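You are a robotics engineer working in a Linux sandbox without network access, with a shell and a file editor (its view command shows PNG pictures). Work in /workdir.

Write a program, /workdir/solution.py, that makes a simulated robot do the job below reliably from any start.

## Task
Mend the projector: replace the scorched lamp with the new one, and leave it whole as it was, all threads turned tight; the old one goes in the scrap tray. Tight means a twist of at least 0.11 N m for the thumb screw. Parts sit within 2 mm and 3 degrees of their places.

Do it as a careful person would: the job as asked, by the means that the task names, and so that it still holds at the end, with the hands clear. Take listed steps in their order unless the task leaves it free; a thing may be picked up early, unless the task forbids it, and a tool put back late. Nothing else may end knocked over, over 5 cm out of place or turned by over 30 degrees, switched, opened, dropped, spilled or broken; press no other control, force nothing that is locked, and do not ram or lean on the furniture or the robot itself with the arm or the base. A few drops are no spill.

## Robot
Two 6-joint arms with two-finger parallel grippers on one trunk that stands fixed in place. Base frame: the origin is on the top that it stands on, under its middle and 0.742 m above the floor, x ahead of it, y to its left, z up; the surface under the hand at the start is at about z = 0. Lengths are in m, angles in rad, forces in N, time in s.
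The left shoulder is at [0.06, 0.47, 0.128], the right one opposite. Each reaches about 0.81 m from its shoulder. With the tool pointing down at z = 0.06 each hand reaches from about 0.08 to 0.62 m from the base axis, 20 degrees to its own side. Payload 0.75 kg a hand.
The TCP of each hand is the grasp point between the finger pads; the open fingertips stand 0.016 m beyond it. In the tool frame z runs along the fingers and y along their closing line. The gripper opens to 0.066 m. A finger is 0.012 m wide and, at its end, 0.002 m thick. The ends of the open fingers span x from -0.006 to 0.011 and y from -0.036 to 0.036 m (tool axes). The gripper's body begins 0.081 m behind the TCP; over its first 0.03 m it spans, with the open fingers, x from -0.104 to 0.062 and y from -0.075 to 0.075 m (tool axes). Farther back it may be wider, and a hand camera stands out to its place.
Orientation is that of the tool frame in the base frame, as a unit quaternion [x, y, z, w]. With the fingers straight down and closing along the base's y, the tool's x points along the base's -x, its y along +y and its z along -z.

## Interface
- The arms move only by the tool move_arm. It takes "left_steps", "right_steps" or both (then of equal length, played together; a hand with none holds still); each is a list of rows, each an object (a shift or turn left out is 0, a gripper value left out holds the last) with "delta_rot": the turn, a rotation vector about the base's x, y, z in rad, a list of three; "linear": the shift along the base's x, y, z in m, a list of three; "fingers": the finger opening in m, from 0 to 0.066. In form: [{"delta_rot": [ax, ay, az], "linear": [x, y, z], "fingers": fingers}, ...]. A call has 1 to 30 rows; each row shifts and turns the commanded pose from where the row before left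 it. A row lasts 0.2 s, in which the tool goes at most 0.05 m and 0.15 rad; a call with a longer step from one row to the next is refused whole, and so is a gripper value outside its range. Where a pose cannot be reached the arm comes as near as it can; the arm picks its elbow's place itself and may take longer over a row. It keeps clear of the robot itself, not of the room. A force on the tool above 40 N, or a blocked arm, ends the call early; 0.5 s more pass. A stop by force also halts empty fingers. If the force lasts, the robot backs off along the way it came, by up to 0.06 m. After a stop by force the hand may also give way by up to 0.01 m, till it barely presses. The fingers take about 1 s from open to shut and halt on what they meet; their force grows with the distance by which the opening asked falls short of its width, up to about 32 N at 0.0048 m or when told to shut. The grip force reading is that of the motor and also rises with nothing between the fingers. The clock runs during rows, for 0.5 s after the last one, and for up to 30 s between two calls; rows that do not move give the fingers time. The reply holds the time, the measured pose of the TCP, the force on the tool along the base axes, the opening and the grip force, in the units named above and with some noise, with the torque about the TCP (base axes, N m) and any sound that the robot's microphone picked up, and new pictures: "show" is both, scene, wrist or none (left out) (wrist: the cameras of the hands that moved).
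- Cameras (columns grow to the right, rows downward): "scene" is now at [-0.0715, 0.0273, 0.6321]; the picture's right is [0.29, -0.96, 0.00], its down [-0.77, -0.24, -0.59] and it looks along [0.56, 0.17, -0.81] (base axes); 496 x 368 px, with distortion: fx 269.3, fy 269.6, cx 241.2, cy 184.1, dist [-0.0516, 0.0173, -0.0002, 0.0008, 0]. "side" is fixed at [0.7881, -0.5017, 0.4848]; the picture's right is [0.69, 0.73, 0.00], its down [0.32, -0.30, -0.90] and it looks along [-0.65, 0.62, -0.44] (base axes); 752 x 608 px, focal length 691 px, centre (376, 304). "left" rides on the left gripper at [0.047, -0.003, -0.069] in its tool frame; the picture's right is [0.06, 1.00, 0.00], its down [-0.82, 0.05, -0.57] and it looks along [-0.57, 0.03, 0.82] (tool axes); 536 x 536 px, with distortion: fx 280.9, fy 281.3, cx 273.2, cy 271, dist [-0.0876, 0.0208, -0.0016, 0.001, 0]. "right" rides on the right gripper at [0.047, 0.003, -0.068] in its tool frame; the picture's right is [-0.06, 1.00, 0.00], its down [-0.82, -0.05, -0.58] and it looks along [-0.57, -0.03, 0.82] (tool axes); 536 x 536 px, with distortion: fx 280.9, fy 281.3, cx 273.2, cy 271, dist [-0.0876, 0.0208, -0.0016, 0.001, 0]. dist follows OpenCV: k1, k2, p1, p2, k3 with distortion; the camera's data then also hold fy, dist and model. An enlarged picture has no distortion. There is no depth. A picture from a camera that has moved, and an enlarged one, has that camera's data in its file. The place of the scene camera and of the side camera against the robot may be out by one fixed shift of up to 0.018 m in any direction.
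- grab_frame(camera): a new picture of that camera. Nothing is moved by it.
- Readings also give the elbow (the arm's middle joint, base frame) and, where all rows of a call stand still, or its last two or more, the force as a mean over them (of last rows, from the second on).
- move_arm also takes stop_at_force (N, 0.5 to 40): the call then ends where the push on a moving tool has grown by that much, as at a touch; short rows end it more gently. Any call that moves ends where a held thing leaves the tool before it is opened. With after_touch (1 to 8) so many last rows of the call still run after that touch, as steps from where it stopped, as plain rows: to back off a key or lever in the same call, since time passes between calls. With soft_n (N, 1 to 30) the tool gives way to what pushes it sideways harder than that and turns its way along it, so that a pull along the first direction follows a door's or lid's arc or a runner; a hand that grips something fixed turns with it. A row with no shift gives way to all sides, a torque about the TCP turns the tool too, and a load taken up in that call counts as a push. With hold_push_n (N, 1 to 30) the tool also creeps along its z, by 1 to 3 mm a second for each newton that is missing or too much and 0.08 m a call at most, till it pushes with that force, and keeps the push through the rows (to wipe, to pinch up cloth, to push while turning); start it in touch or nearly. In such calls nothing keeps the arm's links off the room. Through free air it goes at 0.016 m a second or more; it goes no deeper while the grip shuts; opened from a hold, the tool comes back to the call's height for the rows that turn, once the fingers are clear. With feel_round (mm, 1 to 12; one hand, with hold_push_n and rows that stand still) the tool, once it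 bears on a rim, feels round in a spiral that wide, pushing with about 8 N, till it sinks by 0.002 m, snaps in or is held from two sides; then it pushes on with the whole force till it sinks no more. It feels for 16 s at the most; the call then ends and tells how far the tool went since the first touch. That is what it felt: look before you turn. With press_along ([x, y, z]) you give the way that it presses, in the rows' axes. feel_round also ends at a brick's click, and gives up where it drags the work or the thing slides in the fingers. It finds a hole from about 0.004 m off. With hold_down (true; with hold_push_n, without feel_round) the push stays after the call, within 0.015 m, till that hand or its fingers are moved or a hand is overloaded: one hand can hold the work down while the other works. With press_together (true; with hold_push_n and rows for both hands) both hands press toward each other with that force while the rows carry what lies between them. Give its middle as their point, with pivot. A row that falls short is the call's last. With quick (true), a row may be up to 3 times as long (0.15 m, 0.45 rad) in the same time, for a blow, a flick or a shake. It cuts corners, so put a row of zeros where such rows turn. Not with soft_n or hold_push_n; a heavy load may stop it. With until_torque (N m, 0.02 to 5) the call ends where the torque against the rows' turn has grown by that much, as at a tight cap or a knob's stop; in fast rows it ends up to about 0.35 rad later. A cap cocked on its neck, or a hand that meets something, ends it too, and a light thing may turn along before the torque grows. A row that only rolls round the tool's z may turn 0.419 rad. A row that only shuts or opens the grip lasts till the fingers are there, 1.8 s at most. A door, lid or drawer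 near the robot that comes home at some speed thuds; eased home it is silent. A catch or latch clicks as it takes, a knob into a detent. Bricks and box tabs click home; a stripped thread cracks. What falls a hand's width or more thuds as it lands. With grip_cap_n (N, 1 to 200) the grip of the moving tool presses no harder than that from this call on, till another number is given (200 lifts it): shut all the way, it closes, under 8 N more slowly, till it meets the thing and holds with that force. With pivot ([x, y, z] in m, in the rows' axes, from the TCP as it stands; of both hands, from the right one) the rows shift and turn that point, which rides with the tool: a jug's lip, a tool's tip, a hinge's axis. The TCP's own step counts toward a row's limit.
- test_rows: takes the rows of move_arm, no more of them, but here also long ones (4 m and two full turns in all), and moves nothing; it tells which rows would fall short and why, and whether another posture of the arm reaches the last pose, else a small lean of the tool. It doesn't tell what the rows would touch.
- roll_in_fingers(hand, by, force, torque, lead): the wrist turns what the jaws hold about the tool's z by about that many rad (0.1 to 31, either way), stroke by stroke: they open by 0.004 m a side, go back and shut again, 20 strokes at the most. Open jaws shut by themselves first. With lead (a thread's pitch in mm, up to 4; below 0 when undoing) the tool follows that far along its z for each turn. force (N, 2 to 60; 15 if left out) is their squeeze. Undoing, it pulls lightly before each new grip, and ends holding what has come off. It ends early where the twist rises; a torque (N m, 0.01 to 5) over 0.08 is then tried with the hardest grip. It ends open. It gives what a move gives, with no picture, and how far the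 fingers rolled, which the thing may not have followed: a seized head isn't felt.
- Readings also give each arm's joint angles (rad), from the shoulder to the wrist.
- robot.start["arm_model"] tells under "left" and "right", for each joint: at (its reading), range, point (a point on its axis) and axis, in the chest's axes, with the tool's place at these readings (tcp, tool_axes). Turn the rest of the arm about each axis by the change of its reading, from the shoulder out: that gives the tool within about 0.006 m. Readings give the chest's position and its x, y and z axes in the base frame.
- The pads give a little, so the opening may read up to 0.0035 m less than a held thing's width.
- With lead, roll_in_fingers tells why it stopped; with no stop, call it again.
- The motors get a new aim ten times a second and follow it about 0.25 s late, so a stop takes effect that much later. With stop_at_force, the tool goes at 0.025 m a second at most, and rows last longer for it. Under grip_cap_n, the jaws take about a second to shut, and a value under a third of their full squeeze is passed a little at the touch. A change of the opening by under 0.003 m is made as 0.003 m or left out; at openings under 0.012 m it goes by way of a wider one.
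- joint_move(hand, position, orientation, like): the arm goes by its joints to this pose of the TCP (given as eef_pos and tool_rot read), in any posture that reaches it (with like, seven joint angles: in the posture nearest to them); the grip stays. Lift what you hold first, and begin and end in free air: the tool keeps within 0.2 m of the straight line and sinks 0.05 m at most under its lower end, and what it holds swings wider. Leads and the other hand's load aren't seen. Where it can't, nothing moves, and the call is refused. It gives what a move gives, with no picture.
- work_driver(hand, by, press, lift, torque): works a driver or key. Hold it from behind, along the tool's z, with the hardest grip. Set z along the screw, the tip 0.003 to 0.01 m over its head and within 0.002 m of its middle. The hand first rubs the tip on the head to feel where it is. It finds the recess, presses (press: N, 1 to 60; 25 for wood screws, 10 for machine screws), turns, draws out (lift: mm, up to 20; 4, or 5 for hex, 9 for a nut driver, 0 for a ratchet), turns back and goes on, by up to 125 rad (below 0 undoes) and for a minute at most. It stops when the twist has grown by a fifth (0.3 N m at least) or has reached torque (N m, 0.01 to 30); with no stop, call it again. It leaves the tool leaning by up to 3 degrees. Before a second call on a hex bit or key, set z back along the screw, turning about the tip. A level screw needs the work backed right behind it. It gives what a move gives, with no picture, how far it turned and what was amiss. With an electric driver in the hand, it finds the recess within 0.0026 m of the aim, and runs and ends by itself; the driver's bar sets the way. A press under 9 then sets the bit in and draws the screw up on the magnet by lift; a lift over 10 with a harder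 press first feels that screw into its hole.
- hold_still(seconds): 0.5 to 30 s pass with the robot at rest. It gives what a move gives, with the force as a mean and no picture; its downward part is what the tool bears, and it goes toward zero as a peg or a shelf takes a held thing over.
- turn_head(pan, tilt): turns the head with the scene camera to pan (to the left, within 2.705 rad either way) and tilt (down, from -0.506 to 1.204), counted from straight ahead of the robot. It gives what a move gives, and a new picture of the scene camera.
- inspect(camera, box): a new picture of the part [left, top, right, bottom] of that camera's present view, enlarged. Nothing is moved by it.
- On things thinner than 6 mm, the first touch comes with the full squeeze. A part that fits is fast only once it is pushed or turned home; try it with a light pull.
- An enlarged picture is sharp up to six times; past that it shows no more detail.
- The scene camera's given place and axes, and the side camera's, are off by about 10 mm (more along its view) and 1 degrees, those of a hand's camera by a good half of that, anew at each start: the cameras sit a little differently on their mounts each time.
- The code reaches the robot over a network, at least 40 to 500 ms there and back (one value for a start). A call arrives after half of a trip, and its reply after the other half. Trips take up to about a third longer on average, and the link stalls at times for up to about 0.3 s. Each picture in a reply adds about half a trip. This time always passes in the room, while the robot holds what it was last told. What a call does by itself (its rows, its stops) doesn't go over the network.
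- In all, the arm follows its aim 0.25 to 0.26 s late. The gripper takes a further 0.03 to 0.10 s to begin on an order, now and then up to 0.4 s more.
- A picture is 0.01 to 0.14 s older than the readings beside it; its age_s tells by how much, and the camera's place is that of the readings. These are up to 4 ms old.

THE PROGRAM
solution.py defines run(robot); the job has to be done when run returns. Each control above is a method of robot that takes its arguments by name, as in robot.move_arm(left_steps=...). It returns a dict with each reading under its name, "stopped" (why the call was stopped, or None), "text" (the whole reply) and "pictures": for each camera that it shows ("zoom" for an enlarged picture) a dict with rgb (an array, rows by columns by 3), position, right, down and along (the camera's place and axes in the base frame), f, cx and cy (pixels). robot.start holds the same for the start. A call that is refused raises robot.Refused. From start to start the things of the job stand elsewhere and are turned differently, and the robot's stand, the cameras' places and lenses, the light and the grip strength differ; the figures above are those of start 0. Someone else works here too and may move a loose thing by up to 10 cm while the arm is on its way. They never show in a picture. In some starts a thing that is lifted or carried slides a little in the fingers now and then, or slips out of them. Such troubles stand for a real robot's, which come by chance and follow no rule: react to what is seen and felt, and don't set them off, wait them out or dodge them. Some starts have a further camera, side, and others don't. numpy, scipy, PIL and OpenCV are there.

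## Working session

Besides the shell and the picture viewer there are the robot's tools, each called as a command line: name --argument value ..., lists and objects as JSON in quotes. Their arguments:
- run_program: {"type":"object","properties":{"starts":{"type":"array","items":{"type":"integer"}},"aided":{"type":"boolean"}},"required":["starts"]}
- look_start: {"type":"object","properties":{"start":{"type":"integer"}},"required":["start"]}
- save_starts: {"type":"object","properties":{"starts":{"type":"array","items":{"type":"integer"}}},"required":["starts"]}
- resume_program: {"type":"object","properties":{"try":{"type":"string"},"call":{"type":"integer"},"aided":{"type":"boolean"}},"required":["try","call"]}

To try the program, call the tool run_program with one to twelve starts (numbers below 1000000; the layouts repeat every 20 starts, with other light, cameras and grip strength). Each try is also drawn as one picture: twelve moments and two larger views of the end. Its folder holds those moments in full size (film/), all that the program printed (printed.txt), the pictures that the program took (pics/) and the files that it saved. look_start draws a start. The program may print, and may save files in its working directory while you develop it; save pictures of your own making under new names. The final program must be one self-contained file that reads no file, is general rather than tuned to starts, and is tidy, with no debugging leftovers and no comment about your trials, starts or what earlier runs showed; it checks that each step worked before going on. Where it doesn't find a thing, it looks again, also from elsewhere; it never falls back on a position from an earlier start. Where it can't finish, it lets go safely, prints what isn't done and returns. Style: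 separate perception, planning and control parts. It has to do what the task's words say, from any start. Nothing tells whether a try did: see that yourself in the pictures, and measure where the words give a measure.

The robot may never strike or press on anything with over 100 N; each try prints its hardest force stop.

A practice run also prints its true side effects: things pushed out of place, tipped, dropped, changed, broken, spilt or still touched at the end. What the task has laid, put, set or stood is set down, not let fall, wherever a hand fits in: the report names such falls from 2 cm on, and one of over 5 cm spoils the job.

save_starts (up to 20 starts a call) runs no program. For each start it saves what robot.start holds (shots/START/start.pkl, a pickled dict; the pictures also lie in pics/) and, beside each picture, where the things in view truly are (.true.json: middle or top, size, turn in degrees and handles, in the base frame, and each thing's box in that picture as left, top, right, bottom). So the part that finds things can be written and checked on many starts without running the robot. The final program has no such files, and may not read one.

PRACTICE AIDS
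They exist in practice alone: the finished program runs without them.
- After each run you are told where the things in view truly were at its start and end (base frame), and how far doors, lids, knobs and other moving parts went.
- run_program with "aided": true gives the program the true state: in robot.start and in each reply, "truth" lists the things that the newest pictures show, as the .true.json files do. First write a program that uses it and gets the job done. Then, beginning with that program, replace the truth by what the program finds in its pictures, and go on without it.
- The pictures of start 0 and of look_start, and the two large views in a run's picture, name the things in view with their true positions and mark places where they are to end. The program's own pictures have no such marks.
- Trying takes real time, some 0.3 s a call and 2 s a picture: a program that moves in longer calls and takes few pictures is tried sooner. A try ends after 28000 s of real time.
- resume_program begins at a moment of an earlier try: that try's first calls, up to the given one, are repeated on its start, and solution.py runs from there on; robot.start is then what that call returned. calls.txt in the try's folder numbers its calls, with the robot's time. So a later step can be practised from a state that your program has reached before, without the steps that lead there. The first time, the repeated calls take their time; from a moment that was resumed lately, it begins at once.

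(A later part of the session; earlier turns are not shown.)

View /workdir/v/a.png

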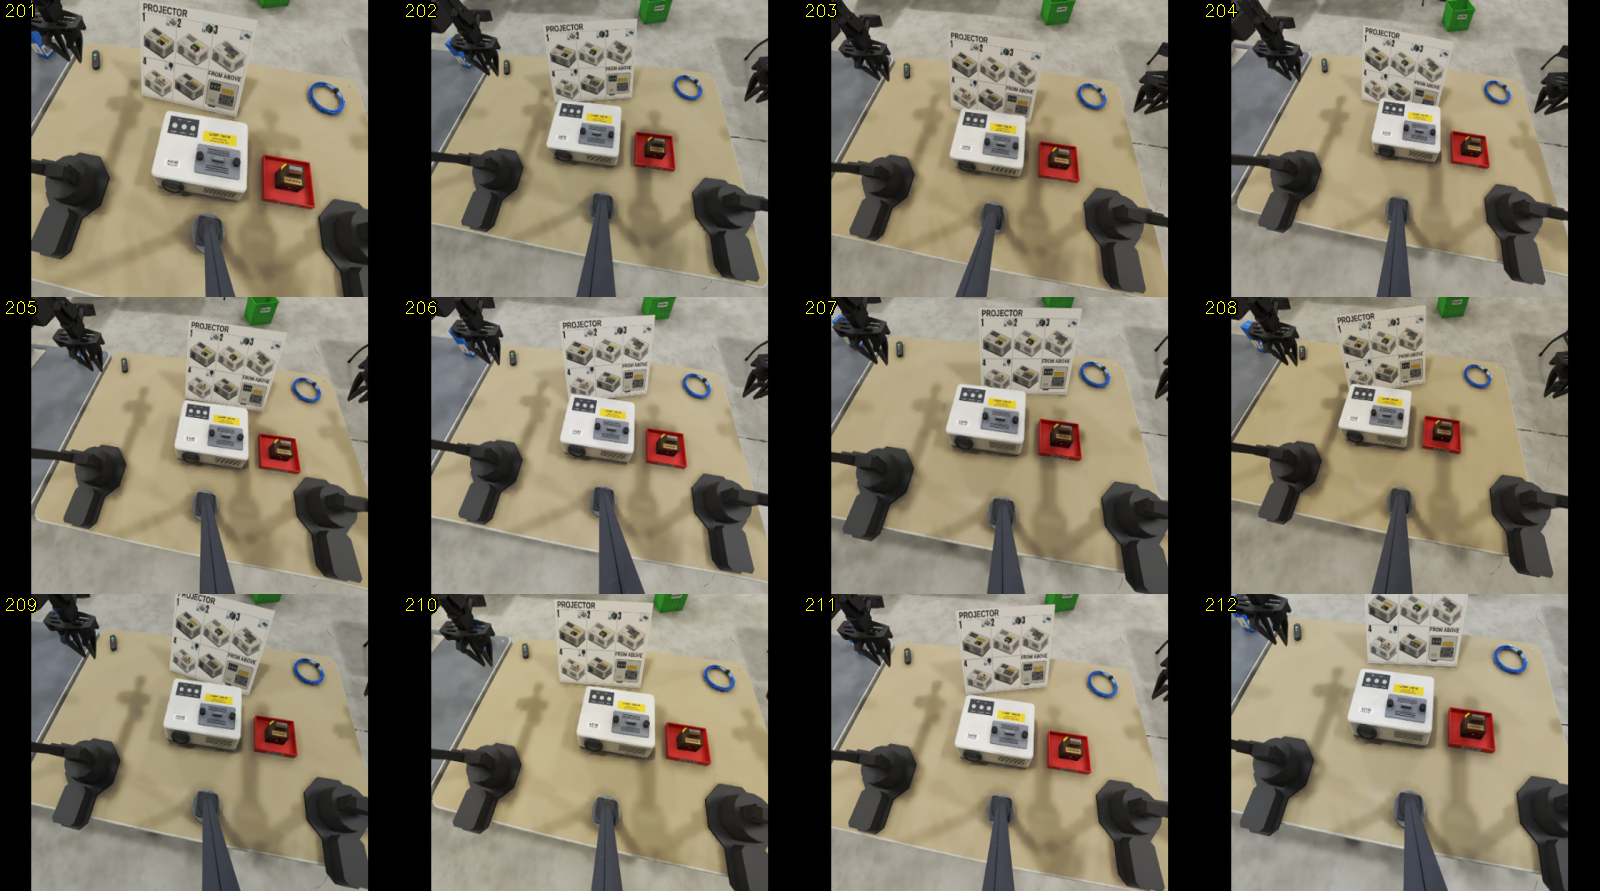

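View /workdir/runs/078_start212/film.png

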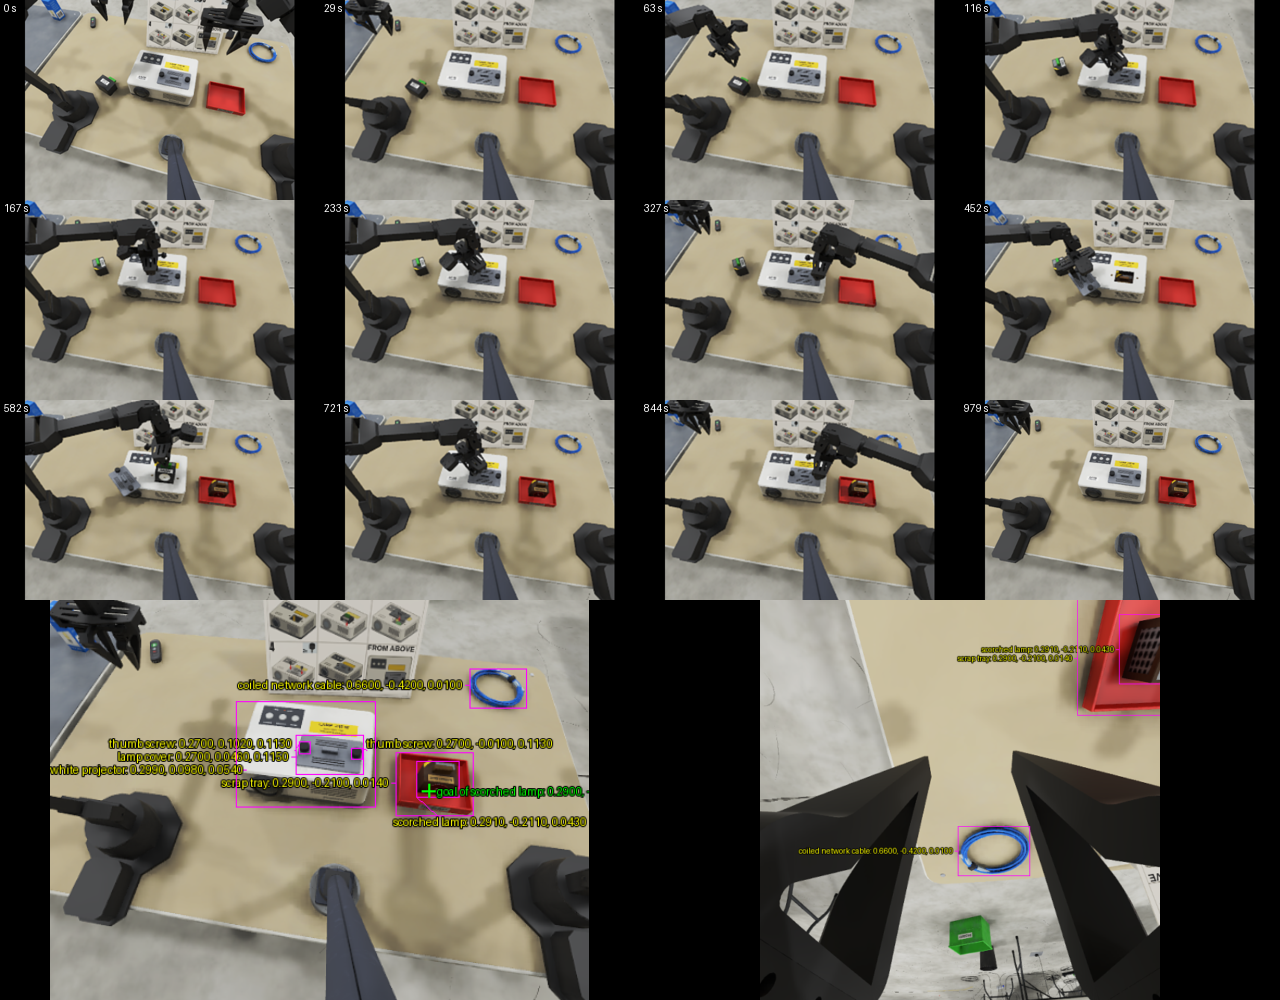

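```bash
cd /workdir && ls -d runs/078_* | wc -l && for d in runs/078_*; do cmp solution.py $d/solution.py && echo "same $d"; done; python3 -m py_compile solution.py && echo compiled; wc -l solution.py; grep -nE "open\(|pickle|imwrite|np\.load|np\.save|truth" solution.py | head; for d in runs/078_*; do echo "== $d"; tail -n 4 $d/printed.txt; done
```

```text
12
same runs/078_start201
same runs/078_start202
same runs/078_start203
same runs/078_start204
same runs/078_start205
same runs/078_start206
same runs/078_start207
same runs/078_start208
same runs/078_start209
same runs/078_start210
same runs/078_start211
same runs/078_start212
compiled
2042 solution.py
1313:    def open(self, opening):
1594:        arm.open(grasp.opening)
1614:        arm.open(min(0.066, arm.opening + 0.017))
1703:        arm.open(0.036)
1728:        arm.open(0.036)
1746:            arm.open(0.036)
1775:            arm.open(0.036)
2007:                arm.open(min(0.066, max(arm.opening + 0.008, 0.028)))
== runs/078_start201
The projector is mended.
== runs/078_start202
The projector is mended.
== runs/078_start203
The projector is mended.
== runs/078_start204
The projector is mended.
== runs/078_start205
The projector is mended.
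== runs/078_start206
The projector is mended.
== runs/078_start207
The projector is mended.
== runs/078_start208
The projector is mended.
== runs/078_start209
The projector is mended.
== runs/078_start210
The projector is mended.
== runs/078_start211
The projector is mended.
== runs/078_start212
stand the new lamp up: the new lamp slipped from the fingers
put the new lamp in: the new lamp slipped from the fingers
The projector is mended.
```

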